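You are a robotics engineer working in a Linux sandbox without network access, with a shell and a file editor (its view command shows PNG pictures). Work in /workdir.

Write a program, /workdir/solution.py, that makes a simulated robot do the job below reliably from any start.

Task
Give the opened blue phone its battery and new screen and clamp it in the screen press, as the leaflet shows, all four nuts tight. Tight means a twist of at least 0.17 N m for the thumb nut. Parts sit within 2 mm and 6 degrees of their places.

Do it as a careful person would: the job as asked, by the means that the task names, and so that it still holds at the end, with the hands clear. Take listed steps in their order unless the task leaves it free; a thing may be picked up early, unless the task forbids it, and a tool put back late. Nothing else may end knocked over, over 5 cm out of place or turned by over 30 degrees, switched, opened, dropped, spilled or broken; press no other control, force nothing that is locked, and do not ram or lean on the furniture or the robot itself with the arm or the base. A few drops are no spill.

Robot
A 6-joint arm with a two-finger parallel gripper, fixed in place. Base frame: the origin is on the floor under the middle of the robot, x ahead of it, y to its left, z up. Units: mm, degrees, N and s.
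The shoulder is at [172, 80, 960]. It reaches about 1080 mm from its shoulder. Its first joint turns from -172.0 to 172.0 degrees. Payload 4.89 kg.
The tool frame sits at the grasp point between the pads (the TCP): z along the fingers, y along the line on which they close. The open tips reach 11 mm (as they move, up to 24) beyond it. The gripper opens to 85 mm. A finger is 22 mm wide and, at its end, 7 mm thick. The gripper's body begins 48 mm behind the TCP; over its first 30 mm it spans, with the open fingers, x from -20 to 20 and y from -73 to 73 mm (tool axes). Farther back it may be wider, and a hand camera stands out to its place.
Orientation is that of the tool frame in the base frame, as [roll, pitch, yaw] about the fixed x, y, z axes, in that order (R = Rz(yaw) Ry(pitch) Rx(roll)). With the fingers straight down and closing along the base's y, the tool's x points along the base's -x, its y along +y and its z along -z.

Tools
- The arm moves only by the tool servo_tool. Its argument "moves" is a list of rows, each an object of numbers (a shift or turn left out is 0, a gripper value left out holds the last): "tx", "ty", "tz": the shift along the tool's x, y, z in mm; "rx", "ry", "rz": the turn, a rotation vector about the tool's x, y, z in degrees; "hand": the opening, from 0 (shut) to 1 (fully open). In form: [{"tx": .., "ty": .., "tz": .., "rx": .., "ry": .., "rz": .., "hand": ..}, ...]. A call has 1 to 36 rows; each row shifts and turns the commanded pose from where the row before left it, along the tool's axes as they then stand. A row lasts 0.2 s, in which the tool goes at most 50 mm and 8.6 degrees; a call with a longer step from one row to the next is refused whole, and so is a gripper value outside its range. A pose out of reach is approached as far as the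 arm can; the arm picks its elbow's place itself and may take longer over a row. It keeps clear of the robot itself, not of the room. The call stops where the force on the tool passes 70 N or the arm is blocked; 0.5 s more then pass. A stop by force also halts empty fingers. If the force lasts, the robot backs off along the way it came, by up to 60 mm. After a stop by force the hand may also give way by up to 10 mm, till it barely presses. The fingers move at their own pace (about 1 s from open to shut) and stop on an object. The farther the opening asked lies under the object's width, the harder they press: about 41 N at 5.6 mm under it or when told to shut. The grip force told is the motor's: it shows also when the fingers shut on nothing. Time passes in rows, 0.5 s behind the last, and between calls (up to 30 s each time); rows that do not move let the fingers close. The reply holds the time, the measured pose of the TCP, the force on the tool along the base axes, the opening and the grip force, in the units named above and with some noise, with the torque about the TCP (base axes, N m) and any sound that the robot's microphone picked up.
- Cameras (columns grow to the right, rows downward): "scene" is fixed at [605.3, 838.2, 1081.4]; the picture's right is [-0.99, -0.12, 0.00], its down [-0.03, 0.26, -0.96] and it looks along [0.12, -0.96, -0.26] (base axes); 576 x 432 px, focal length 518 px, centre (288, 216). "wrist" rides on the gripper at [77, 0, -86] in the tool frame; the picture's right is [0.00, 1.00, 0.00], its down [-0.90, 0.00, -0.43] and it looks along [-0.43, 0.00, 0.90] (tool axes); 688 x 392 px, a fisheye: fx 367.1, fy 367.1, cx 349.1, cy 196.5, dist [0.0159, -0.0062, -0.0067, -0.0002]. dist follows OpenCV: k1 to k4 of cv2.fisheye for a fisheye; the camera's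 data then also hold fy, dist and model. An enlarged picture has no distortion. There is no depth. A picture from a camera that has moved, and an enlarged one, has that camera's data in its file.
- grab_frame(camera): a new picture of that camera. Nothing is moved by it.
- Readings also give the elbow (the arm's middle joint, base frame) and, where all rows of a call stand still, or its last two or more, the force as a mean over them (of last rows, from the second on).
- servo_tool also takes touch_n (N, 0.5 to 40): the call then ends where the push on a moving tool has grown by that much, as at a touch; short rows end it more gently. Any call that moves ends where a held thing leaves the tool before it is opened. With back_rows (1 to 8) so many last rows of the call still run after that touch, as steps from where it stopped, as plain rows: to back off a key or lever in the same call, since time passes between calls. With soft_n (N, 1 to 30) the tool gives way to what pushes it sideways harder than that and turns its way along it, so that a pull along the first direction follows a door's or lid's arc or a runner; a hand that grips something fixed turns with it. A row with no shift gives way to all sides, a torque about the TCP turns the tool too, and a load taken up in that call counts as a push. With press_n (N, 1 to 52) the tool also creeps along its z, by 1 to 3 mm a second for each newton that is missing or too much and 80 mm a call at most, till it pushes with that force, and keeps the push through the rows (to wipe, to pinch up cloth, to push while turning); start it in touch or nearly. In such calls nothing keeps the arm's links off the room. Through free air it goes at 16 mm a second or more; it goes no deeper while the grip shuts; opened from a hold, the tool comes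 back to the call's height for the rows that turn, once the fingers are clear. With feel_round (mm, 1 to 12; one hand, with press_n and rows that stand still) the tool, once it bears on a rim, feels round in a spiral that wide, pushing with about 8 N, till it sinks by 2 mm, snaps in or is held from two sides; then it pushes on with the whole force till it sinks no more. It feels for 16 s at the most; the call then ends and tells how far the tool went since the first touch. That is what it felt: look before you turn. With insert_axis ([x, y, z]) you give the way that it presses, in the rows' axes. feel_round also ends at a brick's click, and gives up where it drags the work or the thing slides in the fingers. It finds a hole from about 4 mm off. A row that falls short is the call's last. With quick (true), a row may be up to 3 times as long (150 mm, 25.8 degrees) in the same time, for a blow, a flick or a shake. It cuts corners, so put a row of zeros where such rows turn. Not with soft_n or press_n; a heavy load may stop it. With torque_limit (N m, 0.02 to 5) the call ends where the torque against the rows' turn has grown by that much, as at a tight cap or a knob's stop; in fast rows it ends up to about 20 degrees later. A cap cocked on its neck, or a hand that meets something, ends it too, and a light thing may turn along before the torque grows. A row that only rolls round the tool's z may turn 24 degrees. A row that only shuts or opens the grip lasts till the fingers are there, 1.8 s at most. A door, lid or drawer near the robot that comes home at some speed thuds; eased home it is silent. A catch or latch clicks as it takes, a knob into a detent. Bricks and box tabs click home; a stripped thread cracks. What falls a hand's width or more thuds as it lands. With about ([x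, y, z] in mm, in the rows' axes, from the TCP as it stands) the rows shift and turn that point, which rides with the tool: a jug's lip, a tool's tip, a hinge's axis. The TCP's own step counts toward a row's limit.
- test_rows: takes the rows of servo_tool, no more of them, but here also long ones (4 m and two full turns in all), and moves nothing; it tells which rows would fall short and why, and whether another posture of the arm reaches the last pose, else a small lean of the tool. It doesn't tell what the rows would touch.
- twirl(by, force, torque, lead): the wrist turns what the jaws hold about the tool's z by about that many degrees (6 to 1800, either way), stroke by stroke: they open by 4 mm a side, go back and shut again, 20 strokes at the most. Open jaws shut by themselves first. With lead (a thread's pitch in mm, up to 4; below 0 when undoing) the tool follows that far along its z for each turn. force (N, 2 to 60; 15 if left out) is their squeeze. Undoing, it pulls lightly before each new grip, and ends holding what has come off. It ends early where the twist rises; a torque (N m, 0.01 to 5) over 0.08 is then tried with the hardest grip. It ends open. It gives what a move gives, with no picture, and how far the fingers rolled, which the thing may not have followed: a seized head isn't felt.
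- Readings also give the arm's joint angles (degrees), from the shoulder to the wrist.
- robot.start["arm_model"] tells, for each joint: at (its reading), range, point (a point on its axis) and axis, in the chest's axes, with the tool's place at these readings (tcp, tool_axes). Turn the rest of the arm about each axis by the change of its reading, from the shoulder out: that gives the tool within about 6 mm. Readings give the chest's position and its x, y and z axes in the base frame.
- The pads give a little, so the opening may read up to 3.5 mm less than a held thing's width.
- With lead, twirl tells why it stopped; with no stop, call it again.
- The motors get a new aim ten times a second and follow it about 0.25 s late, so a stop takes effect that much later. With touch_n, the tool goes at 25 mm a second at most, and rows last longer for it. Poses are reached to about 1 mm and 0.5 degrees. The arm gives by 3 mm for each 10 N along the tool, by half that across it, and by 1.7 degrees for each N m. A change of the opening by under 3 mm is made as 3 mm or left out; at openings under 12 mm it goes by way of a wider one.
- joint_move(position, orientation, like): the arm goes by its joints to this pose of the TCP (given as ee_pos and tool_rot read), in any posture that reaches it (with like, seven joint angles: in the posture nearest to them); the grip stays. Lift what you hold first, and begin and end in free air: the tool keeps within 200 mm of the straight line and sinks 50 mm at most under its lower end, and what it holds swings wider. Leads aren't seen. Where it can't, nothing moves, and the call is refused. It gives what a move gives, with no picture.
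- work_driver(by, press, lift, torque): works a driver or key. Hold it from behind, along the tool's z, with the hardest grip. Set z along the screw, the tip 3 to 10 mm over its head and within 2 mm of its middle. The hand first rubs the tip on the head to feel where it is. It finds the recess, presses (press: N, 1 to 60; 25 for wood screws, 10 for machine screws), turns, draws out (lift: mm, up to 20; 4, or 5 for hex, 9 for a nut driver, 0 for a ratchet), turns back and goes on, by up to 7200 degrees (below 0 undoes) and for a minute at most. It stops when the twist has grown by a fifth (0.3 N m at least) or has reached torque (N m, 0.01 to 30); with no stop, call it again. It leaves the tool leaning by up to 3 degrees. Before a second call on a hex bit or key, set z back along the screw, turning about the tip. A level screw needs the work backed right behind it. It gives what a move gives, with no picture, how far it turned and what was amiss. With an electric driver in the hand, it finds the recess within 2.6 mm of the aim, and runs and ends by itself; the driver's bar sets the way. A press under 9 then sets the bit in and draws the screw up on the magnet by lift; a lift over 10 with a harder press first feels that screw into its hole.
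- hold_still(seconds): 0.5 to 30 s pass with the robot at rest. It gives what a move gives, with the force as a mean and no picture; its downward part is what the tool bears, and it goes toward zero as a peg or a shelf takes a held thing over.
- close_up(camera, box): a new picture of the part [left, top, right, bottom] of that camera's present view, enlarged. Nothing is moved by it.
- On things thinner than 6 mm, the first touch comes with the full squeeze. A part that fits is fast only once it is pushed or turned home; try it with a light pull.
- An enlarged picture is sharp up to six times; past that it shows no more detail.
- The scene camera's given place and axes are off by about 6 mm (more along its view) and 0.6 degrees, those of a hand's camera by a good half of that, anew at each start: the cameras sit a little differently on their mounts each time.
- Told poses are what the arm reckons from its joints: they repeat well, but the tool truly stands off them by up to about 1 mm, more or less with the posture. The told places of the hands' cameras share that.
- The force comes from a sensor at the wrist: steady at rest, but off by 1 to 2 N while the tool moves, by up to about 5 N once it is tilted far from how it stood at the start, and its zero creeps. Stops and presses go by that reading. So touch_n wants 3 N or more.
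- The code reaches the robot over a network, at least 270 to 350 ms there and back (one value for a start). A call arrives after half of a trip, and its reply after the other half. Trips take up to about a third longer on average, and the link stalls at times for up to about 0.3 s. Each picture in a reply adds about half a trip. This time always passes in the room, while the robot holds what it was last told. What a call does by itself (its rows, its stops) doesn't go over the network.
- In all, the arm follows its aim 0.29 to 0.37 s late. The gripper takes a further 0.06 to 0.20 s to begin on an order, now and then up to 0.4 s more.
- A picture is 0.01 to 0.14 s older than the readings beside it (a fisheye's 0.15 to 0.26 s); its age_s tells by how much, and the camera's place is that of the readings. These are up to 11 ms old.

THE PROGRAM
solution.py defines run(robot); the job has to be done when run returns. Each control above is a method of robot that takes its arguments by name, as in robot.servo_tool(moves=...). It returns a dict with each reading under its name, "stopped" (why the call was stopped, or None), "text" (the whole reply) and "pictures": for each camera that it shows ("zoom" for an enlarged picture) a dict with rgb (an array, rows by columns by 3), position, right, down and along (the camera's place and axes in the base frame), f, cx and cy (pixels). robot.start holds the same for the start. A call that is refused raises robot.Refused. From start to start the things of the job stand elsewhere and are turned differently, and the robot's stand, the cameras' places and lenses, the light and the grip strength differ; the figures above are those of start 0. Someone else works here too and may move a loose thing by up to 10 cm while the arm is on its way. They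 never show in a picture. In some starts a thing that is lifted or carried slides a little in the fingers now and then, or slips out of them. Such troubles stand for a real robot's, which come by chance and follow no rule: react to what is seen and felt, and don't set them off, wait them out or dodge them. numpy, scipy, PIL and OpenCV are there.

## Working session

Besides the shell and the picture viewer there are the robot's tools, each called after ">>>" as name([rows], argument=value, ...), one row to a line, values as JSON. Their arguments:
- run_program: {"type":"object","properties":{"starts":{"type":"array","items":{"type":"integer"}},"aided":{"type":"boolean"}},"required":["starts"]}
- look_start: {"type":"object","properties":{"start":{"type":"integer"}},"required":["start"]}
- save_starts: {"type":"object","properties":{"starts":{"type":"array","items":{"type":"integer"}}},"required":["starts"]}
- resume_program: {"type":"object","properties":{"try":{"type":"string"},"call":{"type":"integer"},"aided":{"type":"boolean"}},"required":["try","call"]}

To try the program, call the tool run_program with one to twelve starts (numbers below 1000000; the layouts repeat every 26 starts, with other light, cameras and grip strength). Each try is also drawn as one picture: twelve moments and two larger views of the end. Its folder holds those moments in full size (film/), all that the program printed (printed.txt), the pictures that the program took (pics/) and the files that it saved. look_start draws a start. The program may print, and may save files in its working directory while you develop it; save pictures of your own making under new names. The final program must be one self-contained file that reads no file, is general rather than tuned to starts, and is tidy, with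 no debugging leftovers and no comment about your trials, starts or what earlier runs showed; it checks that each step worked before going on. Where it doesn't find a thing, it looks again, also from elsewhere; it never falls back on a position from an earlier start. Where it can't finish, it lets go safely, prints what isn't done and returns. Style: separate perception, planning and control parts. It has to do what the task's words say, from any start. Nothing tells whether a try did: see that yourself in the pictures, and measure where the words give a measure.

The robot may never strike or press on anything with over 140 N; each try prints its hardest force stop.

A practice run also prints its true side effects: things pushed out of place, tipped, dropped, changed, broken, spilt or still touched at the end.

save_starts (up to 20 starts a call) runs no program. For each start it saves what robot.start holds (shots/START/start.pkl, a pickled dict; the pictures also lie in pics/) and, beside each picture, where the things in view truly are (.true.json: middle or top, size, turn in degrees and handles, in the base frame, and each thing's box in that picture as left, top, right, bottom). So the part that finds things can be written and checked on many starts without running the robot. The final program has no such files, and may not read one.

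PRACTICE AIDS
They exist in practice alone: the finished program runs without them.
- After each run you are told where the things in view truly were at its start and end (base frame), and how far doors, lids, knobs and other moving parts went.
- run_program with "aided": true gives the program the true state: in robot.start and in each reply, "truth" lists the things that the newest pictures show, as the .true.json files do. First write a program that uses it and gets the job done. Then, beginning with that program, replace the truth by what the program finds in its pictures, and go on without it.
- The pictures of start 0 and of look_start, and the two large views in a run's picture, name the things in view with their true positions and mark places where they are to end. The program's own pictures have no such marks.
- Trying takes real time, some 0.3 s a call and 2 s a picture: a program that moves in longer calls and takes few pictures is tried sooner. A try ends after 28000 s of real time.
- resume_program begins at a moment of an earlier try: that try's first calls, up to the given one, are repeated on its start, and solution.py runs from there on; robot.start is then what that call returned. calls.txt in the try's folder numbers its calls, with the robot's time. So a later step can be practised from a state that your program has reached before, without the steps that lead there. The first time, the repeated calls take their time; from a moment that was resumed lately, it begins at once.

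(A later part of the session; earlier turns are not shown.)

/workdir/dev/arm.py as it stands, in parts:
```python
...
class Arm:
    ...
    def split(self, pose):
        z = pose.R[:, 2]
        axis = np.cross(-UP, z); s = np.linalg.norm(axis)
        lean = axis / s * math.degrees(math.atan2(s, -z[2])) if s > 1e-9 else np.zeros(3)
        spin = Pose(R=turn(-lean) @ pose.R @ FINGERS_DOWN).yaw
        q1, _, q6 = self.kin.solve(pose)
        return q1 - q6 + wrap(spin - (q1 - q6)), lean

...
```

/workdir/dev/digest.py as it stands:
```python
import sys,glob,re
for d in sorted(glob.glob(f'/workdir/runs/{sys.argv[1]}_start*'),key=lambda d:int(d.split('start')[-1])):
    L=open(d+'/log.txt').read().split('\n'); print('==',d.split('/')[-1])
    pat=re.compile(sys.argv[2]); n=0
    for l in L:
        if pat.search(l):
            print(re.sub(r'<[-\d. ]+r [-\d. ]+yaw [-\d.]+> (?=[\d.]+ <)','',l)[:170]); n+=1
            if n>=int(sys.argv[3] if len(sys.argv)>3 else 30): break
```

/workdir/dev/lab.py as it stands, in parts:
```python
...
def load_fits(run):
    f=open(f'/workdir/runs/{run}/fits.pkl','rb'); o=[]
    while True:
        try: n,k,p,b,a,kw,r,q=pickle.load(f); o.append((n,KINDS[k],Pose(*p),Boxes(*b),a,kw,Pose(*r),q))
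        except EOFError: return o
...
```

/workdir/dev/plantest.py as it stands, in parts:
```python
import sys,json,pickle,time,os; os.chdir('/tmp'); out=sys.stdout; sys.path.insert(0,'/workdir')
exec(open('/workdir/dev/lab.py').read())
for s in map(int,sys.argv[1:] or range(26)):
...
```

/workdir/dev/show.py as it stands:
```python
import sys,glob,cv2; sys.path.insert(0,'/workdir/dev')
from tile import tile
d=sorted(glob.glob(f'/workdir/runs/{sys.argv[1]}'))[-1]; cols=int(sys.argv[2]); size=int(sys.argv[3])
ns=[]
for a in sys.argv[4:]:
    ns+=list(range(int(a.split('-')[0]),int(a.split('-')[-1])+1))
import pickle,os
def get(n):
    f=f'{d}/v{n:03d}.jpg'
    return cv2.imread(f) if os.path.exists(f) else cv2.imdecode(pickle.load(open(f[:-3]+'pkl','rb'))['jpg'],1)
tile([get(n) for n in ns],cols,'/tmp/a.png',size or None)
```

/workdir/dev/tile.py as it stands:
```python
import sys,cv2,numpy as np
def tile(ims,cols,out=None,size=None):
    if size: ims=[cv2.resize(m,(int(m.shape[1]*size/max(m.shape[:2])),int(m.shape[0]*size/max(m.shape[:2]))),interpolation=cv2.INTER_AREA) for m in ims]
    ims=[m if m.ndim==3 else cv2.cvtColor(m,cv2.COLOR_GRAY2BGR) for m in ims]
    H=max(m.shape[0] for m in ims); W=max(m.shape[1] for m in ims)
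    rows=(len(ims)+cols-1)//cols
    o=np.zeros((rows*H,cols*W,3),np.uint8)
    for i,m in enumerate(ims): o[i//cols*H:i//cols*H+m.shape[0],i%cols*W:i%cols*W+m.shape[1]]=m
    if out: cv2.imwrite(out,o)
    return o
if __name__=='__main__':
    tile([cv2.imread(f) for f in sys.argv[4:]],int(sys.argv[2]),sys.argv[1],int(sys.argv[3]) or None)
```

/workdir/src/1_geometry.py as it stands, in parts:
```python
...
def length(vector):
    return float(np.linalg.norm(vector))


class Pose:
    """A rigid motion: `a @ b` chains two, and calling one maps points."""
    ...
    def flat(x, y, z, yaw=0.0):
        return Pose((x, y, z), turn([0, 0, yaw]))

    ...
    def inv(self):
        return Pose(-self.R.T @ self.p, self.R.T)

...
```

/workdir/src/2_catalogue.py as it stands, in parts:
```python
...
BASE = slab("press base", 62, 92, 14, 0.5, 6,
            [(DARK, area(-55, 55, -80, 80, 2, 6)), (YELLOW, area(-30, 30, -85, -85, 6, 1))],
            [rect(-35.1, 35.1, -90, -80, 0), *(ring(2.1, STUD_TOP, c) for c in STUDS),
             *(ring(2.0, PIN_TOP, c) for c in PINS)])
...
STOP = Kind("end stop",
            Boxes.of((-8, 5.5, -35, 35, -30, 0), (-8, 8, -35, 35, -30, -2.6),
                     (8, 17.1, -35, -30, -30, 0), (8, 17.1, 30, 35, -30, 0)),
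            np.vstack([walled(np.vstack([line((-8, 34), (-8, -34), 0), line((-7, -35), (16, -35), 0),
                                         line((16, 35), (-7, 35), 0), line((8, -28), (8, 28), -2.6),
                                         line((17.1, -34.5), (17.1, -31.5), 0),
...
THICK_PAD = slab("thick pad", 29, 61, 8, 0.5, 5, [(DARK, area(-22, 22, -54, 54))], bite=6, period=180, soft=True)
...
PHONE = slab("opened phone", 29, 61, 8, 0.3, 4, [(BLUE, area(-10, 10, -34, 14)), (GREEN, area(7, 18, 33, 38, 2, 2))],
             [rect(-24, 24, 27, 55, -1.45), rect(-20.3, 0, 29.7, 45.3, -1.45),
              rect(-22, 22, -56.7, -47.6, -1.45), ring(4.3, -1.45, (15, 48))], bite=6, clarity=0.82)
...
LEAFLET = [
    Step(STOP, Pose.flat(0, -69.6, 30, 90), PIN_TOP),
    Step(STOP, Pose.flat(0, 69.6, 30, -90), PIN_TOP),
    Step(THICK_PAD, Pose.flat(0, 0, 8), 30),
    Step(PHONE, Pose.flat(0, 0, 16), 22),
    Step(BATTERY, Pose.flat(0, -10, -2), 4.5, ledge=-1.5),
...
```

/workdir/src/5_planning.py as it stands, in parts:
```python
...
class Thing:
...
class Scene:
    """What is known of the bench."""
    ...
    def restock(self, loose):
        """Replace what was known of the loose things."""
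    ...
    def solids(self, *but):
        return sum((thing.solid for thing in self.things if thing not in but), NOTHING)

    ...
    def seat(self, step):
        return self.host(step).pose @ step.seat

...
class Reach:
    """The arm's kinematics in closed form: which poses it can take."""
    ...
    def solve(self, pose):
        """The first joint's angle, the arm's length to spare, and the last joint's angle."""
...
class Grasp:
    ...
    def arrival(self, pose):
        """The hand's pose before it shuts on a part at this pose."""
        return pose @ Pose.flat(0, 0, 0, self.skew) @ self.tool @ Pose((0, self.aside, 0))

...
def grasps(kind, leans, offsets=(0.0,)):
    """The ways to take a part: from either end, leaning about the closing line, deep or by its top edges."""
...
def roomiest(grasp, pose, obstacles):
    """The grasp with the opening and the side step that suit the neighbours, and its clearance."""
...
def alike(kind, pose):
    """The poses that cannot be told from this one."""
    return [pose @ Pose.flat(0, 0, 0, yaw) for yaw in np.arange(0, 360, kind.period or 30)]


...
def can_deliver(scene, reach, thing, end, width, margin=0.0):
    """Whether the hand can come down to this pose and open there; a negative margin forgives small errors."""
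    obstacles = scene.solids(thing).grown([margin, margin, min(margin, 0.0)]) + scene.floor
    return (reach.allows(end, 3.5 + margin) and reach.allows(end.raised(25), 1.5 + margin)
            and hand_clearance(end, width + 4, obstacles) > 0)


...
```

>>> run_program(starts=[26,41])

```text
start 26: the program ran to its end; ended at 1213 s after 566 calls; force stops 0; side effects: none; picture: runs/023_start26/film.png
truly, at the start (base frame, mm): press base middle [818.0, -50.0, 775.0], turned -95.0 degrees; end stop middle [840.0, -169.0, 757.0], turned 169.0 degrees; end stop middle [926.0, -177.0, 757.0], turned -101.0 degrees; thick pad middle [873.0, 68.0, 746.0], turned 86.0 degrees; top pad middle [683.0, 99.0, 746.0], turned -101.0 degrees; opened phone middle [907.0, 158.0, 746.0], turned -94.0 degrees; flat battery middle [682.0, 290.0, 756.0], turned -91.0 degrees; new screen middle [680.0, 204.0, 755.0], turned -91.0 degrees; press plate middle [889.0, 268.0, 746.0], turned -129.0 degrees; clamp bar middle [841.0, -306.0, 747.0], turned -65.0 degrees; clamp bar middle [907.0, -288.0, 747.0], turned 103.0 degrees; thumb nut middle [629.0, -313.0, 749.0], turned 128.0 degrees; thumb nut middle [731.0, -285.0, 749.0], turned 32.0 degrees; thumb nut middle [687.0, -125.0, 749.0], turned 155.0 degrees; thumb nut middle [749.0, -213.0, 749.0], turned -145.0 degrees; parts board middle [681.0, 242.0, 748.0], turned -91.0 degrees
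truly, at the end (base frame, mm): press base middle [817.0, -50.0, 775.0], turned -95.0 degrees; end stop middle [753.0, -45.0, 771.0], turned 85.0 degrees; end stop middle [883.0, -56.0, 771.0], turned -95.0 degrees; thick pad middle [818.0, -50.0, 760.0], turned -95.0 degrees; top pad middle [818.0, -50.0, 777.0], turned -95.0 degrees; opened phone middle [818.0, -50.0, 768.0], turned -95.0 degrees; press plate middle [817.0, -50.0, 785.0], turned -95.0 degrees; clamp bar middle [849.0, -53.0, 794.0], turned -95.0 degrees; clamp bar middle [785.0, -47.0, 794.0], turned 85.0 degrees; thumb nut middle [789.0, -3.0, 806.0], turned 123.0 degrees; thumb nut middle [782.0, -92.0, 806.0], turned 23.0 degrees; thumb nut middle [846.0, -98.0, 806.0], turned 112.0 degrees; thumb nut middle [853.0, -8.0, 806.0], turned -147.0 degrees; leaflet middle [1130.0, -9.0, 875.0], turned -90.0 degrees; parts board middle [681.0, 242.0, 748.0], turned -91.0 degrees; burnt heater middle [895.0, 385.0, 780.0], turned -90.0 degrees

start 41: the program ran to its end; ended at 1305 s after 600 calls; force stops 0; side effects: none; picture: runs/023_start41/film.png
truly, at the start (base frame, mm): press base middle [858.0, -194.0, 775.0], turned -88.0 degrees; end stop middle [922.0, -386.0, 757.0], turned 44.0 degrees; end stop middle [680.0, -458.0, 757.0], turned 41.0 degrees; thick pad middle [843.0, -76.0, 746.0], turned -91.0 degrees; top pad middle [671.0, -162.0, 746.0], turned -89.0 degrees; opened phone middle [859.0, 30.0, 746.0], turned -77.0 degrees; flat battery middle [673.0, 99.0, 756.0], turned -84.0 degrees; new screen middle [682.0, 13.0, 755.0], turned -84.0 degrees; press plate middle [1003.0, 96.0, 746.0], turned -84.0 degrees; clamp bar middle [732.0, -367.0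, 747.0], turned 36.0 degrees; clamp bar middle [683.0, -534.0, 747.0], turned 163.0 degrees; thumb nut middle [648.0, -342.0, 749.0], turned 101.0 degrees; thumb nut middle [673.0, -298.0, 749.0], turned -85.0 degrees; thumb nut middle [964.0, -320.0, 749.0], turned -25.0 degrees; thumb nut middle [956.0, -449.0, 749.0], turned 2.0 degrees
truly, at the end (base frame, mm): press base middle [857.0, -194.0, 775.0], turned -88.0 degrees; end stop middle [923.0, -191.0, 771.0], turned -88.0 degrees; end stop middle [792.0, -197.0, 771.0], turned 93.0 degrees; thick pad middle [858.0, -194.0, 760.0], turned -87.0 degrees; top pad middle [858.0, -194.0, 777.0], turned -88.0 degrees; opened phone middle [858.0, -194.0, 768.0], turned -87.0 degrees; press plate middle [857.0, -194.0, 785.0], turned -88.0 degrees; clamp bar middle [889.0, -193.0, 794.0], turned -88.0 degrees; clamp bar middle [825.0, -195.0, 794.0], turned 92.0 degrees; thumb nut middle [891.0, -238.0, 806.0], turned 78.0 degrees; thumb nut middle [824.0, -150.0, 806.0], turned -110.0 degrees; thumb nut middle [887.0, -148.0, 806.0], turned -51.0 degrees; thumb nut middle [827.0, -240.0, 806.0], turned -20.0 degrees; leaflet middle [1143.0, -211.0, 875.0], turned -94.0 degrees; parts board middle [678.0, 51.0, 748.0], turned -84.0 degrees
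```

```bash
cd /workdir; ls runs | tail -2; python dev/digest.py 023 "base |calibrated|touch|TROUBLE|CRASH|Trace|Error|END|placed|caught|met|Stopped|clamped|tight|  !" 200 | grep -v "see press" | grep -v "felt a touch" | cut -c1-150 | head -120
```

```text
023_start26
023_start41
== 023_start26
[4s] base 0.93 <819.61 -45.16 759.83 r -0.0 -0.0 yaw -94.92>
[32s] calibrated <817.33 -50.34 756.08 r -0.0 -0.0 yaw -94.66> 0.85 [ 76.99  -1.36 -81.32]
[39s]   ! stopped in row 8: the force on the tool changed by as much as was asked; the commanded pose now lies on the row's line, as far along as the 
[39s] touch [0.17 0.54 0.12] [0.6 0.3 0.8]
[40s] touched 0.12
[40s] calibrated <817.33 -50.33 756.20 r -0.0 -0.0 yaw -94.64> 0.85 [ 76.97  -1.33 -81.44]
[130s] placed end stop <-0.04 -0.07 -0.17 r -0.1 0.0 yaw -0.20> 0.89
[167s] placed end stop <0.15 0.16 -0.21 r 0.1 -0.1 yaw 0.16> 0.94
[195s] TROUBLE it is unclear how the thick pad sits in the fingers
[207s]   ! stopped in row 16: the force on the tool changed by as much as was asked; the commanded pose now lies on the row's line, as far along as th
[282s]   ! stopped in row 14: the force on the tool changed by as much as was asked; the commanded pose now lies on the row's line, as far along as th
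[287s] placed thick pad <0.16 -0.53 -0.16 r -0.1 0.0 yaw 0.18> 0.74
[316s]   ! stopped in row 11: the force on the tool changed by as much as was asked; the commanded pose now lies on the row's line, as far along as th
[320s] placed opened phone <0.00 0.63 0.81 r -0.3 -0.2 yaw -0.12> 0.93
[364s] placed flat battery <-0.19 -0.14 0.72 r 0.1 0.0 yaw -0.23> 0.97
[415s] placed new screen <-0.11 0.37 -0.34 r 0.2 -0.1 yaw 0.10> 0.92
[448s] placed top pad <0.09 -0.14 0.52 r -0.2 0.0 yaw 0.04> 0.98
[484s] placed press plate <-0.29 0.13 0.58 r -0.6 0.1 yaw 0.25> 0.98
[517s] placed clamp bar <0.00 -0.08 0.60 r 0.1 -0.0 yaw -0.46> 0.95
[557s] placed clamp bar <0.47 0.41 0.52 r -0.0 -0.0 yaw -0.03> 0.94
[581s]   ! stopped in row 4: the force on the tool changed by as much as was asked; the commanded pose now lies on the row's line, as far along as the
[656s] placed thumb nut <-0.08 -0.07 0.41 r 0.0 0.1 yaw 0.00> 0.79
[765s] placed thumb nut <-0.12 0.09 0.43 r 0.1 0.0 yaw 0.00> 0.77
[792s]   ! stopped in row 4: the force on the tool changed by as much as was asked; the commanded pose now lies on the row's line, as far along as the
[872s] placed thumb nut <0.72 -0.27 -0.04 r 0.1 0.1 yaw 0.00> 0.73
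[898s]   ! stopped in row 4: the force on the tool changed by as much as was asked; the commanded pose now lies on the row's line, as far along as the
[972s] placed thumb nut <-0.21 0.07 0.20 r -0.1 -0.1 yaw 0.00> 0.7
[1132s]   ! stopped in row 3: the torque grew by the amount asked; the commanded pose is now the measured one
[1141s]   ! stopped in row 3: the torque grew by the amount asked; the commanded pose is now the measured one
[1152s]   ! stopped in row 5: the torque grew by the amount asked; the commanded pose is now the measured one
[1162s]   ! stopped in row 4: the torque grew by the amount asked; the commanded pose is now the measured one
[1176s]   ! stopped in row 2: the torque grew by the amount asked; the commanded pose is now the measured one
[1186s]   ! stopped in row 3: the torque grew by the amount asked; the commanded pose is now the measured one
[1196s]   ! stopped in row 3: the torque grew by the amount asked; the commanded pose is now the measured one
[1206s]   ! stopped in row 2: the torque grew by the amount asked; the commanded pose is now the measured one
The phone is clamped in the press.
[1212s] END real 1535.97 cpu 63.73 at 20:04:59
== 023_start41
[4s] base 0.77 <862.34 -195.23 745.28 r 0.0 0.0 yaw -87.89>
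[32s] calibrated <857.83 -193.87 756.57 r 0.0 0.0 yaw -87.55> 0.77 [ 78.63  -0.15 -90.87]
[40s]   ! stopped in row 9: the force on the tool changed by as much as was asked; the commanded pose now lies on the row's line, as far along as the 
[40s] touch [-0.23  0.47 -0.27] [0.7 0.3 1.5]
[42s] touched -0.29
[42s] calibrated <857.87 -193.84 756.29 r 0.0 0.0 yaw -87.51> 0.77 [ 78.66  -0.08 -90.62]
[128s] placed end stop <-0.27 -0.18 0.14 r 0.0 -0.3 yaw 0.24> 0.85
[155s]   ! stopped in row 17: the force on the tool changed by as much as was asked; the commanded pose now lies on the row's line, as far along as th
[200s] placed end stop <0.28 0.14 0.25 r 0.0 -0.2 yaw 0.04> 0.93
[241s] placed thick pad <0.53 -0.63 -0.33 r -0.4 -0.0 yaw 0.19> 0.77
[276s] placed opened phone <0.00 0.48 0.95 r -0.4 -0.1 yaw 0.24> 0.93
[324s] placed flat battery <-0.19 -0.41 0.79 r -0.1 0.0 yaw -0.09> 0.98
[383s] placed new screen <-0.08 -0.25 -0.37 r 0.1 0.1 yaw -0.17> 0.94
[418s] placed top pad <-0.07 -0.47 0.52 r -0.2 -0.1 yaw -0.09> 0.99
[445s]   ! stopped in row 16: the force on the tool changed by as much as was asked; the commanded pose now lies on the row's line, as far along as th
[479s] placed press plate <0.08 -0.12 0.65 r -0.1 -0.0 yaw -0.11> 0.96
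[516s] placed clamp bar <-0.34 0.13 0.60 r -0.1 0.0 yaw 0.06> 0.94
[552s] placed clamp bar <0.03 -0.04 0.35 r -0.1 -0.0 yaw 0.13> 0.95
[663s] placed thumb nut <0.01 0.33 0.67 r -0.1 0.1 yaw -0.00> 0.81
[690s]   ! stopped in row 4: the force on the tool changed by as much as was asked; the commanded pose now lies on the row's line, as far along as the
[771s] placed thumb nut <-0.10 0.26 0.64 r -0.1 0.1 yaw -0.00> 0.71
[801s]   ! stopped in row 16: the force on the tool changed by as much as was asked; the commanded pose now lies on the row's line, as far along as th
[834s]   ! stopped in row 4: the force on the tool changed by as much as was asked; the commanded pose now lies on the row's line, as far along as the
[915s] placed thumb nut <-0.12 0.17 1.05 r -0.0 0.1 yaw -0.00> 0.75
[950s]   ! stopped in row 17: the force on the tool changed by as much as was asked; the commanded pose now lies on the row's line, as far along as th
[1059s] placed thumb nut <-0.22 0.33 0.55 r -0.1 -0.1 yaw 0.00> 0.75
[1221s]   ! stopped in row 3: the torque grew by the amount asked; the commanded pose is now the measured one
[1232s]   ! stopped in row 4: the torque grew by the amount asked; the commanded pose is now the measured one
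[1244s]   ! stopped in row 6: the torque grew by the amount asked; the commanded pose is now the measured one
[1254s]   ! stopped in row 3: the torque grew by the amount asked; the commanded pose is now the measured one
[1269s]   ! stopped in row 4: the torque grew by the amount asked; the commanded pose is now the measured one
[1279s]   ! stopped in row 3: the torque grew by the amount asked; the commanded pose is now the measured one
[1288s]   ! stopped in row 2: the torque grew by the amount asked; the commanded pose is now the measured one
[1298s]   ! stopped in row 3: the torque grew by the amount asked; the commanded pose is now the measured one
The phone is clamped in the press.
[1305s] END real 1631.22 cpu 47.94 at 20:06:34
```

```bash
cd /workdir; cp solution.py /tmp/solution_023.py; grep -h "turned" runs/023_start26/log.txt | cut -c1-100; echo;  grep -h "turned" runs/023_start41/log.txt | tail -12 | cut -c1-100; for s in 26 41; do grep -h "gripped" runs/023_start$s/log.txt | awk '{printf "%s/%s ", $3,$4}'; echo; done; grep -B12 -A3 "TROUBLE" runs/023_start26/log.txt | cut -c1-170; grep -h "stock" runs/023_start26/log.txt | cut -c1-1200
```

```text
[988s] turned 35.5 False -0.01 0.0 [ 2.5 -2.4  0.1] 34.4
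[999s] turned 34.7 False -0.02 0.01 [ 0.6  0.4 -0.4] 35.4
[1010s] turned 34.9 False -0.03 0.0 [-0.3  1.2 -0.5] 35.1
[1021s] turned 35.2 False -0.02 0.0 [ 0.1 -0.4  0.4] 34.6
[1036s] turned 35.1 False -0.03 0.01 [0.4 0.1 0.9] 35.0
[1047s] turned 34.7 False -0.01 0.03 [0.2 0.5 1.3] 34.9
[1057s] turned 34.5 False -0.02 0.01 [0.4 0.  0. ] 34.6
[1068s] turned 34.7 False 0.0 0.01 [ 0.4 -0.9  0.9] 35.1
[1084s] turned 34.7 False -0.01 0.04 [-0.1  0.2  0.8] 34.5
[1096s] turned 35.0 False 0.02 0.06 [ 1.3 -0.6 -0.1] 34.8
[1106s] turned 34.8 False -0.02 0.06 [-0.8  0.5  0. ] 34.7
[1117s] turned 34.7 False 0.01 0.07 [ 1.  -0.8  0.8] 35.2
[1132s] turned 4.5 True 0.0 -0.06 [-0.4 -0.8  1.6] 34.7
[1141s] turned 9.6 True 0.0 -0.18 [-0.5  0.   0.4] 35.0
[1152s] turned 20.5 True 0.0 -0.14 [0.  0.3 1. ] 34.7
[1162s] turned 13.7 True -0.01 -0.19 [ 1.6 -0.7  1. ] 34.5
[1176s] turned 1.8 True -0.03 -0.22 [ 0.8 -0.1  0.2] 34.6
[1186s] turned 8.4 True 0.0 -0.15 [ 0.7  0.7 -0.1] 34.8
[1196s] turned 4.7 True -0.02 -0.2 [1.7 0.4 1. ] 33.9
[1206s] turned 2.2 True 0.01 -0.18 [ 1.1 -0.5 -0.1] 35.0

[1173s] turned 34.9 False -0.01 0.04 [-0.2 -0.8  0.9] 33.8
[1184s] turned 34.7 False -0.01 0.06 [-0.3  0.2  0.8] 33.3
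[1195s] turned 35.0 False -0.01 0.05 [1.  0.2 0.7] 34.0
[1207s] turned 34.9 False 0.0 0.11 [0.8 0.8 1.4] 33.9
[1221s] turned 10.2 True 0.03 -0.08 [-0.3 -0.1  0. ] 33.9
[1232s] turned 14.5 True -0.01 -0.13 [0.7 0.1 0.8] 33.1
[1244s] turned 23.7 True -0.01 -0.09 [ 0.7 -0.3  0.4] 33.2
[1254s] turned 7.8 True -0.02 -0.18 [ 0.  -0.3  1.2] 33.9
[1269s] turned 15.6 True -0.04 -0.15 [ 0.2 -0.2  1.3] 34.1
[1279s] turned 2.0 True 0.01 -0.19 [-0.2 -0.4  0.4] 34.8
[1288s] turned 1.4 True 0.01 -0.19 [ 0.4 -0.9  1.2] 33.5
[1298s] turned 8.3 True 0.0 -0.18 [ 1.3 -1.4  0.7] 33.2
16.0/34.8 16.0/34.7 59.2/33.5 56.0/25.8 57.2/34.0 36.0/22.5 53.6/20.0 56.0/25.9 58.0/33.7 16.0/35.0 16.0/34.6 23.6/34.5 23.6/34.9 23.9/34.8 23.2/34.7 
16.1/34.3 70.0/33.8 16.1/33.3 55.7/30.5 57.2/33.3 36.1/26.0 53.7/20.1 55.7/30.9 58.1/33.3 58.1/33.2 16.1/33.9 16.1/33.9 23.5/34.0 24.0/34.1 23.5/33.0 24.0/33.6 23.1/33.6 24.0/34.1 
[167s] v21 see end stop <886.44 -56.25 786.21 r 0.2 0.1 yaw 175.54> 0.94 <0.15 0.16 -0.21 r 0.1 -0.1 yaw 0.16>
[167s] placed end stop <0.15 0.16 -0.21 r 0.1 -0.1 yaw 0.16> 0.94
[167s] v21 see end stop <886.44 -56.18 786.42 r 0.0 0.0 yaw 175.54> 0.93 <0.15 0.10 0.00 r 0.0 0.0 yaw 0.17>
[173s] v22 see thick pad <872.71 67.62 750.40 r 0.0 0.0 yaw 86.33> 0.98 <-1.00 -0.05 0.20 r 0.0 0.0 yaw -0.01>
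[173s] free <-0.02 0.01 0.22 r 0.1 -0.1 yaw 0.01> 0.99 1.09
[173s] plan fit thick pad (89.99999999999999, array([0., 0., 0.])) [ 0.   0.  13.2] 6 0
[184s] v23 see thick pad <872.99 67.92 750.60 r 0.0 0.0 yaw 86.30> 0.96 <0.31 -0.25 0.20 r 0.0 0.0 yaw -0.03>
[189s] gripped 59.2 33.5 [1.  0.5 0.7]
[195s] v24 see thick pad <818.13 -50.59 831.58 r 0.2 -0.3 yaw -94.60> 0.3 <-0.10 -0.21 -0.02 r 0.2 0.0 yaw 0.01>
[195s] v24 see thick pad <811.09 -50.12 833.26 r 2.3 -2.5 yaw -94.66> 0.35 <-0.00 -7.26 1.68 r 2.9 0.0 yaw -0.05>
[195s] v24 see thick pad <807.87 -49.70 832.67 r -16.2 17.6 yaw -94.64> 0.43 <-0.16 -10.34 -2.20 r -3.4 0.1 yaw -0.01>
[195s] v24 see thick pad <809.20 -49.93 830.60 r 14.4 -15.7 yaw -94.65> 0.42 <-0.04 -9.02 1.91 r 0.8 -0.0 yaw -0.04>
[195s] TROUBLE it is unclear how the thick pad sits in the fingers
[201s] v25 see thick pad <651.28 -189.35 831.64 r 0.2 -0.2 yaw -108.53> 0.27 <0.03 -0.04 -0.03 r 0.1 -0.0 yaw -0.01>
[201s] v25 see thick pad <649.68 -188.79 836.98 r -3.0 4.2 yaw -108.55> 0.3 <0.00 -1.72 5.30 r -4.5 0.0 yaw -0.03>
[201s] v25 see thick pad <647.78 -188.31 829.48 r -11.6 16.0 yaw -108.77> 0.47 <0.15 -2.83 -3.22 r 0.9 -0.0 yaw -0.28>
[58s] stock [('new screen', 1.03, array([679., 204., 757.])), ('top pad', 1.02, array([681.,  99., 750.])), ('thumb nut', 1.01, array([ 732., -284.,  756.])), ('thick pad', 1.01, array([873.,  69., 750.])), ('thumb nut', 1.0, array([ 686., -125.,  756.])), ('press plate', 1.0, array([886., 269., 750.])), ('thumb nut', 0.99, array([ 749., -214.,  756.])), ('clamp bar', 0.98, array([ 840., -306.,  752.])), ('clamp bar', 0.95, array([ 908., -287.,  752.])), ('thumb nut', 0.92, array([ 631., -312.,  756.])), ('flat battery', 0.9, array([681., 290., 758.])), ('end stop', 0.88, array([ 839., -173.,  772.])), ('end stop',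 0.81, array([ 930., -177.,  772.])), ('opened phone', 0.76, array([905., 159., 750.]))]
[228s] stock [('top pad', 1.02, array([681., 100., 750.])), ('new screen', 1.01, array([679., 204., 757.])), ('thumb nut', 1.01, array([ 629., -314.,  756.])), ('thumb nut', 1.01, array([ 686., -125.,  756.])), ('thick pad', 1.0, array([ 654., -191.,  750.])), ('press plate', 1.0, array([887., 269., 750.])), ('thumb nut', 1.0, array([ 730., -285.,  756.])), ('thumb nut', 0.98, array([ 749., -214.,  756.])), ('clamp bar', 0.97, array([ 840., -306.,  752.])), ('clamp bar', 0.96, array([ 906., -288.,  752.])), ('flat battery', 0.9, array([680., 290., 758.])), ('opened phone', 0.76, array([906., 160., 750.]))]
```

View /workdir/runs/023_start26/film.png

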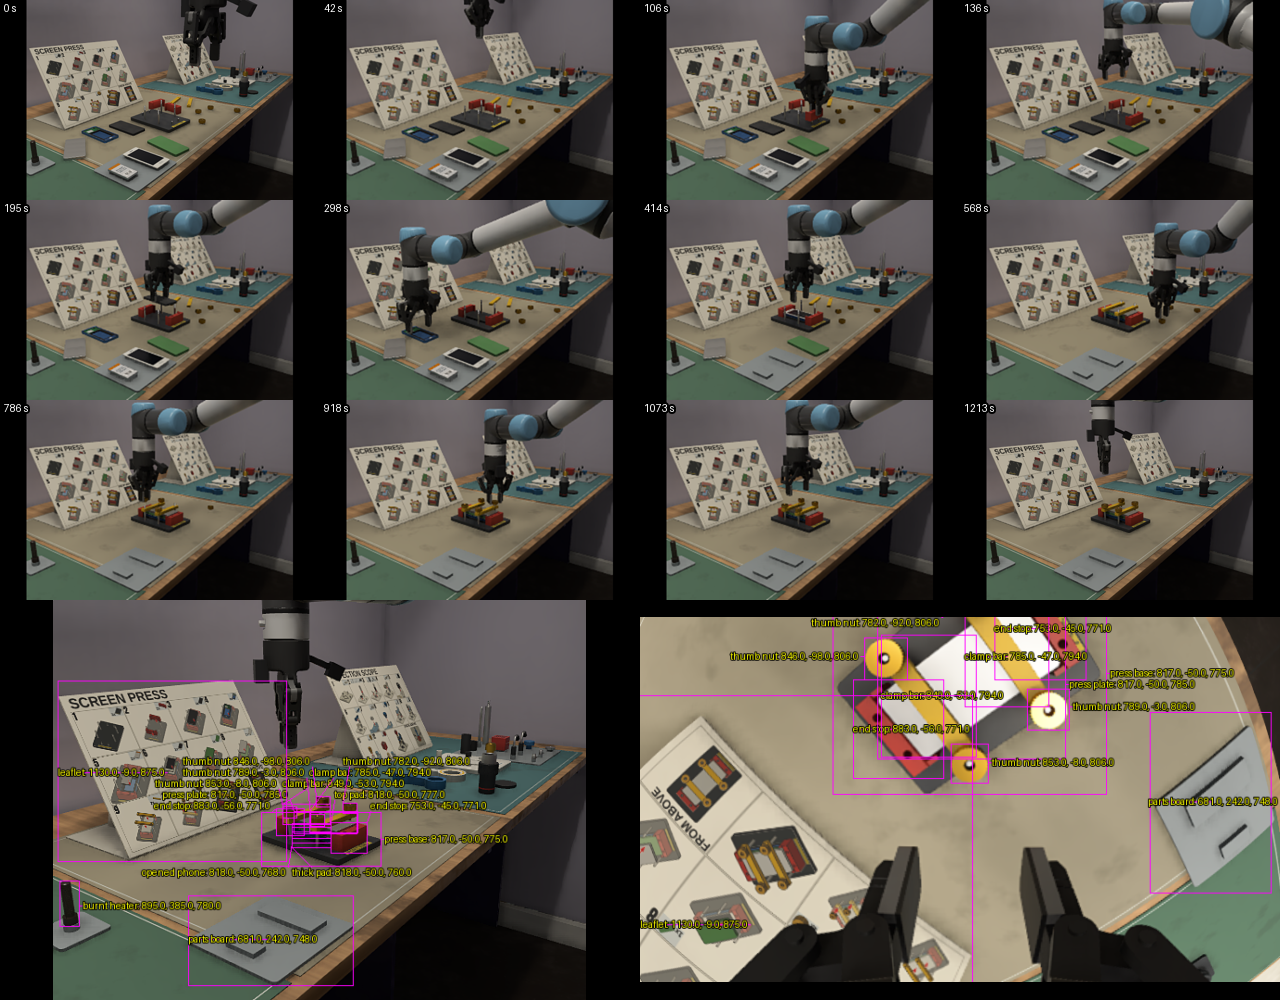

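```bash
cd /workdir; python dev/show.py 023_start26 3 600 23-25; grep -A14 "TROUBLE" runs/023_start26/log.txt | tail -10 | cut -c1-160; grep "see thick" runs/023_start26/log.txt | tail -9| cut -c1-160; grep "see thick" runs/023_start41/log.txt | cut -c1-160; sed -n '/^\(8[0-9]\|9[0-5]\) /p' runs/023_start26/calls.txt | head -20
```

```text
[207s]   ! stopped in row 16: the force on the tool changed by as much as was asked; the commanded pose now lies on the row's line, as far along as the tool got
[228s] stock [('top pad', 1.02, array([681., 100., 750.])), ('new screen', 1.01, array([679., 204., 757.])), ('thumb nut', 1.01, array([ 629., -314.,  756.])), 
[252s] v31 see thick pad <654.98 -191.79 750.42 r 0.0 0.0 yaw 69.83> 0.98 <-0.17 -0.83 0.22 r 0.0 0.0 yaw -0.02>
[252s] free <-0.01 0.03 0.18 r 0.0 -0.1 yaw 0.00> 0.99 1.09
[252s] plan fit thick pad (-89.99999999999999, array([0., 0., 0.])) [ 0.   0.  13.2] 8 0
[258s] v32 see thick pad <654.85 -191.45 750.55 r 0.0 0.0 yaw 69.82> 0.98 <0.27 0.24 0.14 r 0.0 0.0 yaw -0.01>
[264s] gripped 56.0 25.8 [1.1 0.  0.1]
[267s] v33 see thick pad <818.47 -50.94 830.85 r 0.2 0.2 yaw 85.11> 0.92 <-0.05 -0.04 -0.10 r 0.4 -0.0 yaw -0.04>
[267s] v33 see press base <817.54 -49.97 756.23 r -0.0 -0.0 yaw -94.62> 0.96 <-0.54 0.27 -0.19 r 0.0 0.0 yaw 0.00>
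[271s] v34 see thick pad <817.56 -50.14 799.38 r 0.2 0.2 yaw 85.06> 0.9 <0.01 0.01 -0.07 r -0.1 -0.0 yaw -0.03>
[201s] v25 see thick pad <649.68 -188.79 836.98 r -3.0 4.2 yaw -108.55> 0.3 <0.00 -1.72 5.30 r -4.5 0.0 yaw -0.03>
[201s] v25 see thick pad <647.78 -188.31 829.48 r -11.6 16.0 yaw -108.77> 0.47 <0.15 -2.83 -3.22 r 0.9 -0.0 yaw -0.28>
[201s] v25 see thick pad <646.45 -187.57 823.24 r 23.7 -32.7 yaw -108.68> 0.52 <-0.13 -7.54 -6.41 r 16.6 0.0 yaw -0.19>
[252s] v31 see thick pad <654.98 -191.79 750.42 r 0.0 0.0 yaw 69.83> 0.98 <-0.17 -0.83 0.22 r 0.0 0.0 yaw -0.02>
[258s] v32 see thick pad <654.85 -191.45 750.55 r 0.0 0.0 yaw 69.82> 0.98 <0.27 0.24 0.14 r 0.0 0.0 yaw -0.01>
[267s] v33 see thick pad <818.47 -50.94 830.85 r 0.2 0.2 yaw 85.11> 0.92 <-0.05 -0.04 -0.10 r 0.4 -0.0 yaw -0.04>
[271s] v34 see thick pad <817.56 -50.14 799.38 r 0.2 0.2 yaw 85.06> 0.9 <0.01 0.01 -0.07 r -0.1 -0.0 yaw -0.03>
[287s] v35 see thick pad <817.81 -50.07 763.99 r -0.1 -0.1 yaw 85.55> 0.74 <0.16 -0.53 -0.16 r -0.1 0.0 yaw 0.18>
[287s] v35 see thick pad <817.77 -50.09 764.15 r 0.0 0.0 yaw 85.58> 0.74 <0.13 -0.50 0.00 r 0.0 0.0 yaw 0.20>
[205s] v25 see thick pad <843.64 -76.28 750.57 r 0.0 0.0 yaw 89.61> 0.98 <-1.69 -0.33 0.28 r 0.0 0.0 yaw -0.04>
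[212s] v26 see thick pad <843.69 -76.74 750.43 r 0.0 0.0 yaw 89.60> 0.98 <-0.45 -0.06 -0.14 r 0.0 0.0 yaw -0.01>
[220s] v27 see thick pad <857.15 -194.45 830.38 r 0.0 0.3 yaw 92.80> 0.9 <-0.42 0.25 -0.15 r 0.5 0.1 yaw 0.17>
[223s] v28 see thick pad <858.29 -194.14 799.10 r -0.1 -0.2 yaw 92.79> 0.87 <-0.06 -0.05 -0.07 r -0.0 0.0 yaw -0.02>
[241s] v29 see thick pad <858.38 -193.32 764.05 r -0.3 -0.4 yaw 92.74> 0.77 <0.53 -0.63 -0.33 r -0.4 -0.0 yaw 0.19>
[241s] v29 see thick pad <858.47 -193.34 764.38 r 0.0 0.0 yaw 92.80> 0.76 <0.50 -0.72 0.00 r 0.0 0.0 yaw 0.25>
80 195.4 s servo_tool
81 195.7 s close_up
82 197.7 s servo_tool
83 200.9 s servo_tool
84 201.2 s close_up
85 203.2 s servo_tool
86 207.2 s servo_tool
87 209.0 s servo_tool
88 211.5 s servo_tool
89 215.4 s servo_tool
90 215.8 s grab_frame
91 218.7 s servo_tool
92 218.9 s grab_frame
93 221.9 s servo_tool
94 222.2 s grab_frame
95 224.5 s servo_tool
```

View /tmp/a.png

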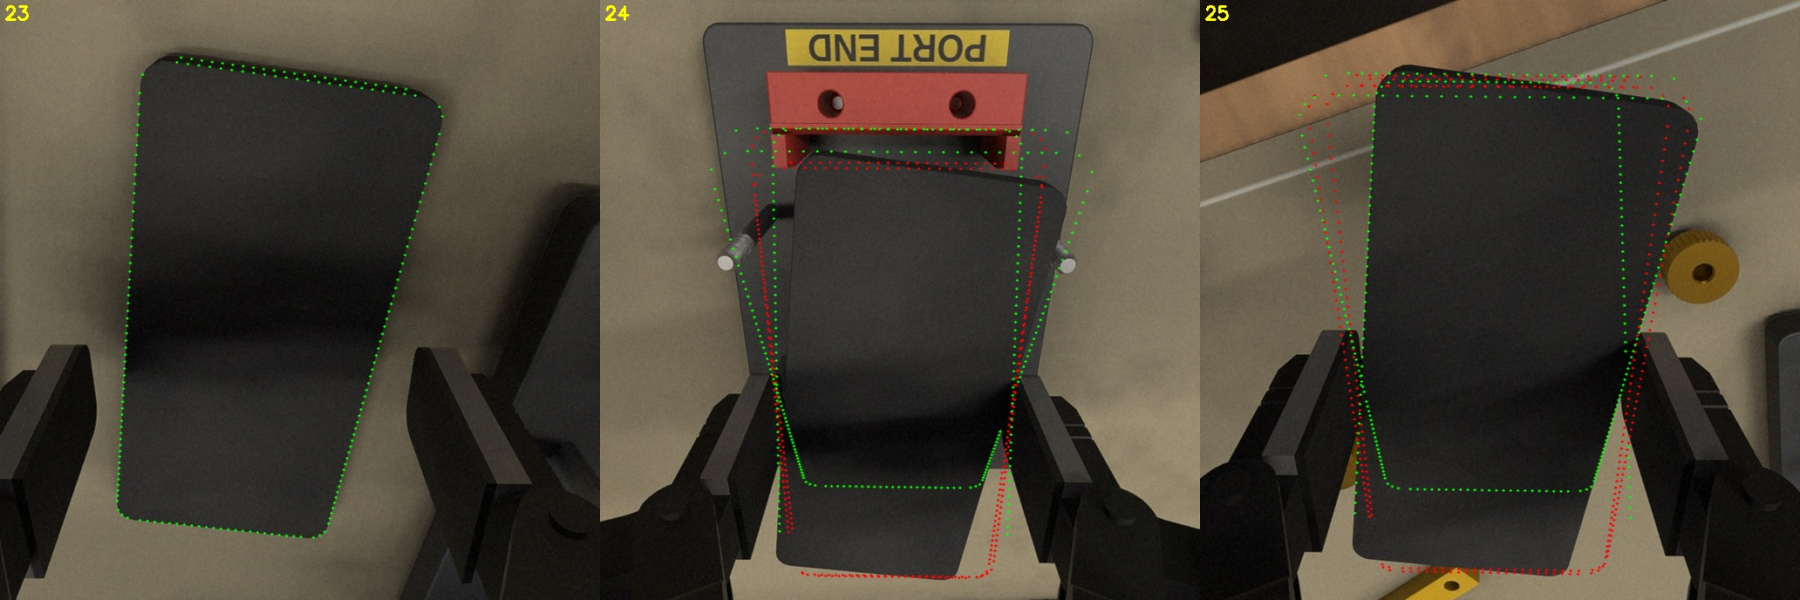

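```bash
cd /workdir; cat > /tmp/t8.py <<'E'
exec(open('/workdir/dev/lab.py').read())
st=pickle.load(open('/workdir/runs/023_start26/start.pkl','rb')); reach=Reach(st)
sc=Scene(Pose.flat(817.3,-50.3,756.2,-94.64)); th=Thing(THICK_PAD,Pose.flat(872.71,67.62,750.4,86.33))
sc.restock([th,Thing(PHONE,Pose.flat(905,159,750,-94))])
for s in LEAFLET[:2]: sc.things.append(Thing(STOP,sc.seat(s),True))
for g in grasps(THICK_PAD,(0,),(0,-12,12)):
    roll=reach.solve(th.pose@g.tool)[2]; g=replace(g,skew=math.copysign(max(0.0, abs(roll) - reach.ROLL_LIMIT + 1), roll)); g2,room=roomiest(g,th.pose,sc.solids(th)+sc.floor)
    print(g.tool.p,round(roll),round(g.skew,1),g.bite,round(room,1),g2.slack,g2.aside,reach.solve(g.arrival(th.pose))[1],[[can_deliver(sc,reach,th,p@g.tool,58,m) for m in (2,.5)] for p in alike(THICK_PAD,sc.seat(LEAFLET[2]))])
E
python /tmp/t8.py; grep -h "plan fit" runs/018*/log.txt | wc -l
```

```text
[ 0.   0.  13.2] 179 7.5 6 2.9 6 0 111.24098715848618 [[True, True], [True, True]]
[ -0.  -12.   13.2] 179 7.5 6 4.0 8 0 99.10475146786519 [[False, False], [False, False]]
[ 0.  12.  13.2] 179 7.4 6 -0.3 6 -1.5 123.3811416771781 [[False, False], [False, False]]
[ 0.   0.  13.2] -1 -0.0 6 1.5 6 1.5 111.24098715848618 [[True, True], [True, True]]
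[-0.  12.  13.2] -1 -0.0 6 1.5 6 1.5 123.25030714389891 [[False, False], [False, False]]
[  0.  -12.   13.2] -1 -0.0 6 4.0 8 0 99.23183531051484 [[False, False], [False, False]]
[ 0.   0.  16.2] 179 7.5 3.0 2.9 6 0 111.04046934876476 [[True, True], [True, True]]
[ -0.  -12.   16.2] 179 7.5 3.0 4.0 8 0 98.90762264781097 [[False, False], [False, False]]
[ 0.  12.  16.2] 179 7.4 3.0 -0.3 6 -1.5 123.1771151791603 [[False, False], [False, False]]
[ 0.   0.  16.2] -1 -0.0 3.0 1.5 6 1.5 111.04046934876476 [[True, True], [True, True]]
[-0.  12.  16.2] -1 -0.0 3.0 1.5 6 1.5 123.0463191133498 [[False, False], [False, False]]
[  0.  -12.   16.2] -1 -0.0 3.0 4.0 8 0 99.03467159639001 [[False, False], [False, False]]
148
```

```bash
cd /workdir; cat > /tmp/t9.py <<'E'
exec(open('/workdir/dev/lab.py').read())
for d in sorted(glob.glob('/workdir/runs/018_start*')+glob.glob('/workdir/runs/023_start*')):
    run=d.split('/')[-1]; o=[]; n0=0
    for n,k,p,b,a,kw,r,q in load_fits(run):
        if k is not BASE and len(a) and isinstance(a[0],np.ndarray) and 0.3 in (a[0][0],a[0][1]):
            off=p.inv()@r; n0+=1
            if (length(off.p)>1.2 or off.tilt>1.5 or q<.6*k.clarity) and not k.soft: o.append(f'v{n} {k.name.split()[-1]} {off.p.round(1)} t{off.tilt:.0f} q{q:.2f}')
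    print(run,n0,' | '.join(o)[:700])
E
python /tmp/t9.py; sed -n 140,150p runs/018_start2/log.txt | cut -c1-160; sed -n 40,49p runs/018_start11/log.txt | cut -c1-160; awk '$2>470 && $2<495' runs/018_start2/calls.txt;  awk '$2>210 && $2<225' runs/018_start11/calls.txt
```

```text
018_start11 15 
018_start13 36 v34 screen [ 0.1 -0.1 -0. ] t0 q0.40 | v34 screen [ 0.1 -0.   0.2] t0 q0.40 | v35 screen [ 0.2 -0.1 -0. ] t0 q0.45 | v35 screen [ 0.3 -0.4 -1. ] t1 q0.47
018_start14 36 
018_start15 29 
018_start17 36 
018_start18 41 
018_start2 23 
018_start22 37 
018_start6 42 v91 nut [ 0.1  0.3 -0. ] t0 q0.33 | v91 nut [ 0.1 -0.5 -0.8] t9 q0.63
018_start7 42 
018_start8 4 
018_start9 40 
023_start26 38 
023_start41 34 
[468s] v57 see clamp bar <815.26 -89.93 799.97 r 0.1 -0.0 yaw 0.71> 0.95 <0.62 -0.21 0.55 r 0.1 -0.0 yaw 0.02>
[468s] placed clamp bar <0.62 -0.21 0.55 r 0.1 -0.0 yaw 0.02> 0.95
[468s] v57 see clamp bar <815.27 -90.07 799.42 r 0.0 0.0 yaw 0.71> 0.93 <0.62 -0.35 0.00 r 0.0 0.0 yaw 0.01>
[473s] v58 see clamp bar <954.03 -291.18 752.34 r 0.0 0.0 yaw 78.73> 0.96 <-0.17 -0.07 -0.04 r 0.0 0.0 yaw -0.27>
[473s] plan park clamp bar (-89.99999999999999, array([0., 0., 0.])) [-0.   22.   16.19] 8 0 <901.53 -257.92 752.38 r 0.0 0.0 yaw 79.73>
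[480s] v59 see clamp bar <954.14 -291.46 752.36 r 0.0 0.0 yaw 78.72> 0.95 <-0.25 -0.16 0.02 r 0.0 0.0 yaw -0.02>
[484s] gripped 16.0 18.4 [-1.3  0.5  0.2]
[486s]   ! stopped in row 5: the held thing left the tool; the commanded pose is now the measured one
[486s] TROUBLE the part slipped out of the fingers
[495s] stock clamp bar [931.0, -325.0, 750.0] 159.0 90
[495s] stock thumb nut [576.0, -217.0, 749.0] -24.0 0
[198s]   ! stopped in row 12: the force on the tool changed by as much as was asked; the commanded pose now lies on the row's line, as far along as the tool got
[202s] v22 see thick pad <854.26 -378.92 750.72 r -0.0 -0.0 yaw -109.34> 0.99 <0.00 -0.08 0.10 r 0.0 0.0 yaw -0.11>
[202s] plan fit thick pad (89.99999999999999, array([0., 0., 0.])) [ 0.   0.  13.2] 8 0
[208s] v23 see thick pad <854.31 -378.68 750.74 r -0.0 -0.0 yaw -109.33> 0.97 <-0.24 -0.03 0.02 r 0.0 0.0 yaw 0.01>
[213s] gripped 56.8 14.2 [1.2 0.2 1. ]
[216s] v24 see thick pad <838.39 -199.97 831.14 r 0.5 0.1 yaw -90.59> 0.25 <0.05 0.18 -0.00 r 0.1 -0.0 yaw 0.01>
[216s] v24 see thick pad <833.90 -199.80 827.73 r 2.6 -2.1 yaw -90.67> 0.71 <-0.05 -4.31 -3.40 r 2.8 0.0 yaw -0.07>
[216s] v24 see press base <837.93 -200.98 756.58 r -0.0 -0.0 yaw -90.42> 0.96 <1.02 -0.07 0.05 r 0.0 0.0 yaw 0.09>
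[219s]   ! stopped in row 6: the held thing left the tool; the commanded pose is now the measured one
[219s] TROUBLE the part slipped out of the fingers
249 472.7 s servo_tool
250 473.1 s close_up
251 476.2 s servo_tool
252 479.7 s servo_tool
253 480.1 s close_up
254 482.8 s servo_tool
255 484.3 s servo_tool
256 486.1 s servo_tool
257 487.4 s servo_tool
258 489.1 s servo_tool
259 491.2 s servo_tool
260 494.6 s servo_tool
261 494.9 s grab_frame
99 211.6 s servo_tool
100 213.1 s servo_tool
101 216.3 s servo_tool
102 216.6 s close_up
103 218.8 s servo_tool
104 220.1 s servo_tool
105 221.8 s servo_tool
106 224.0 s servo_tool
```

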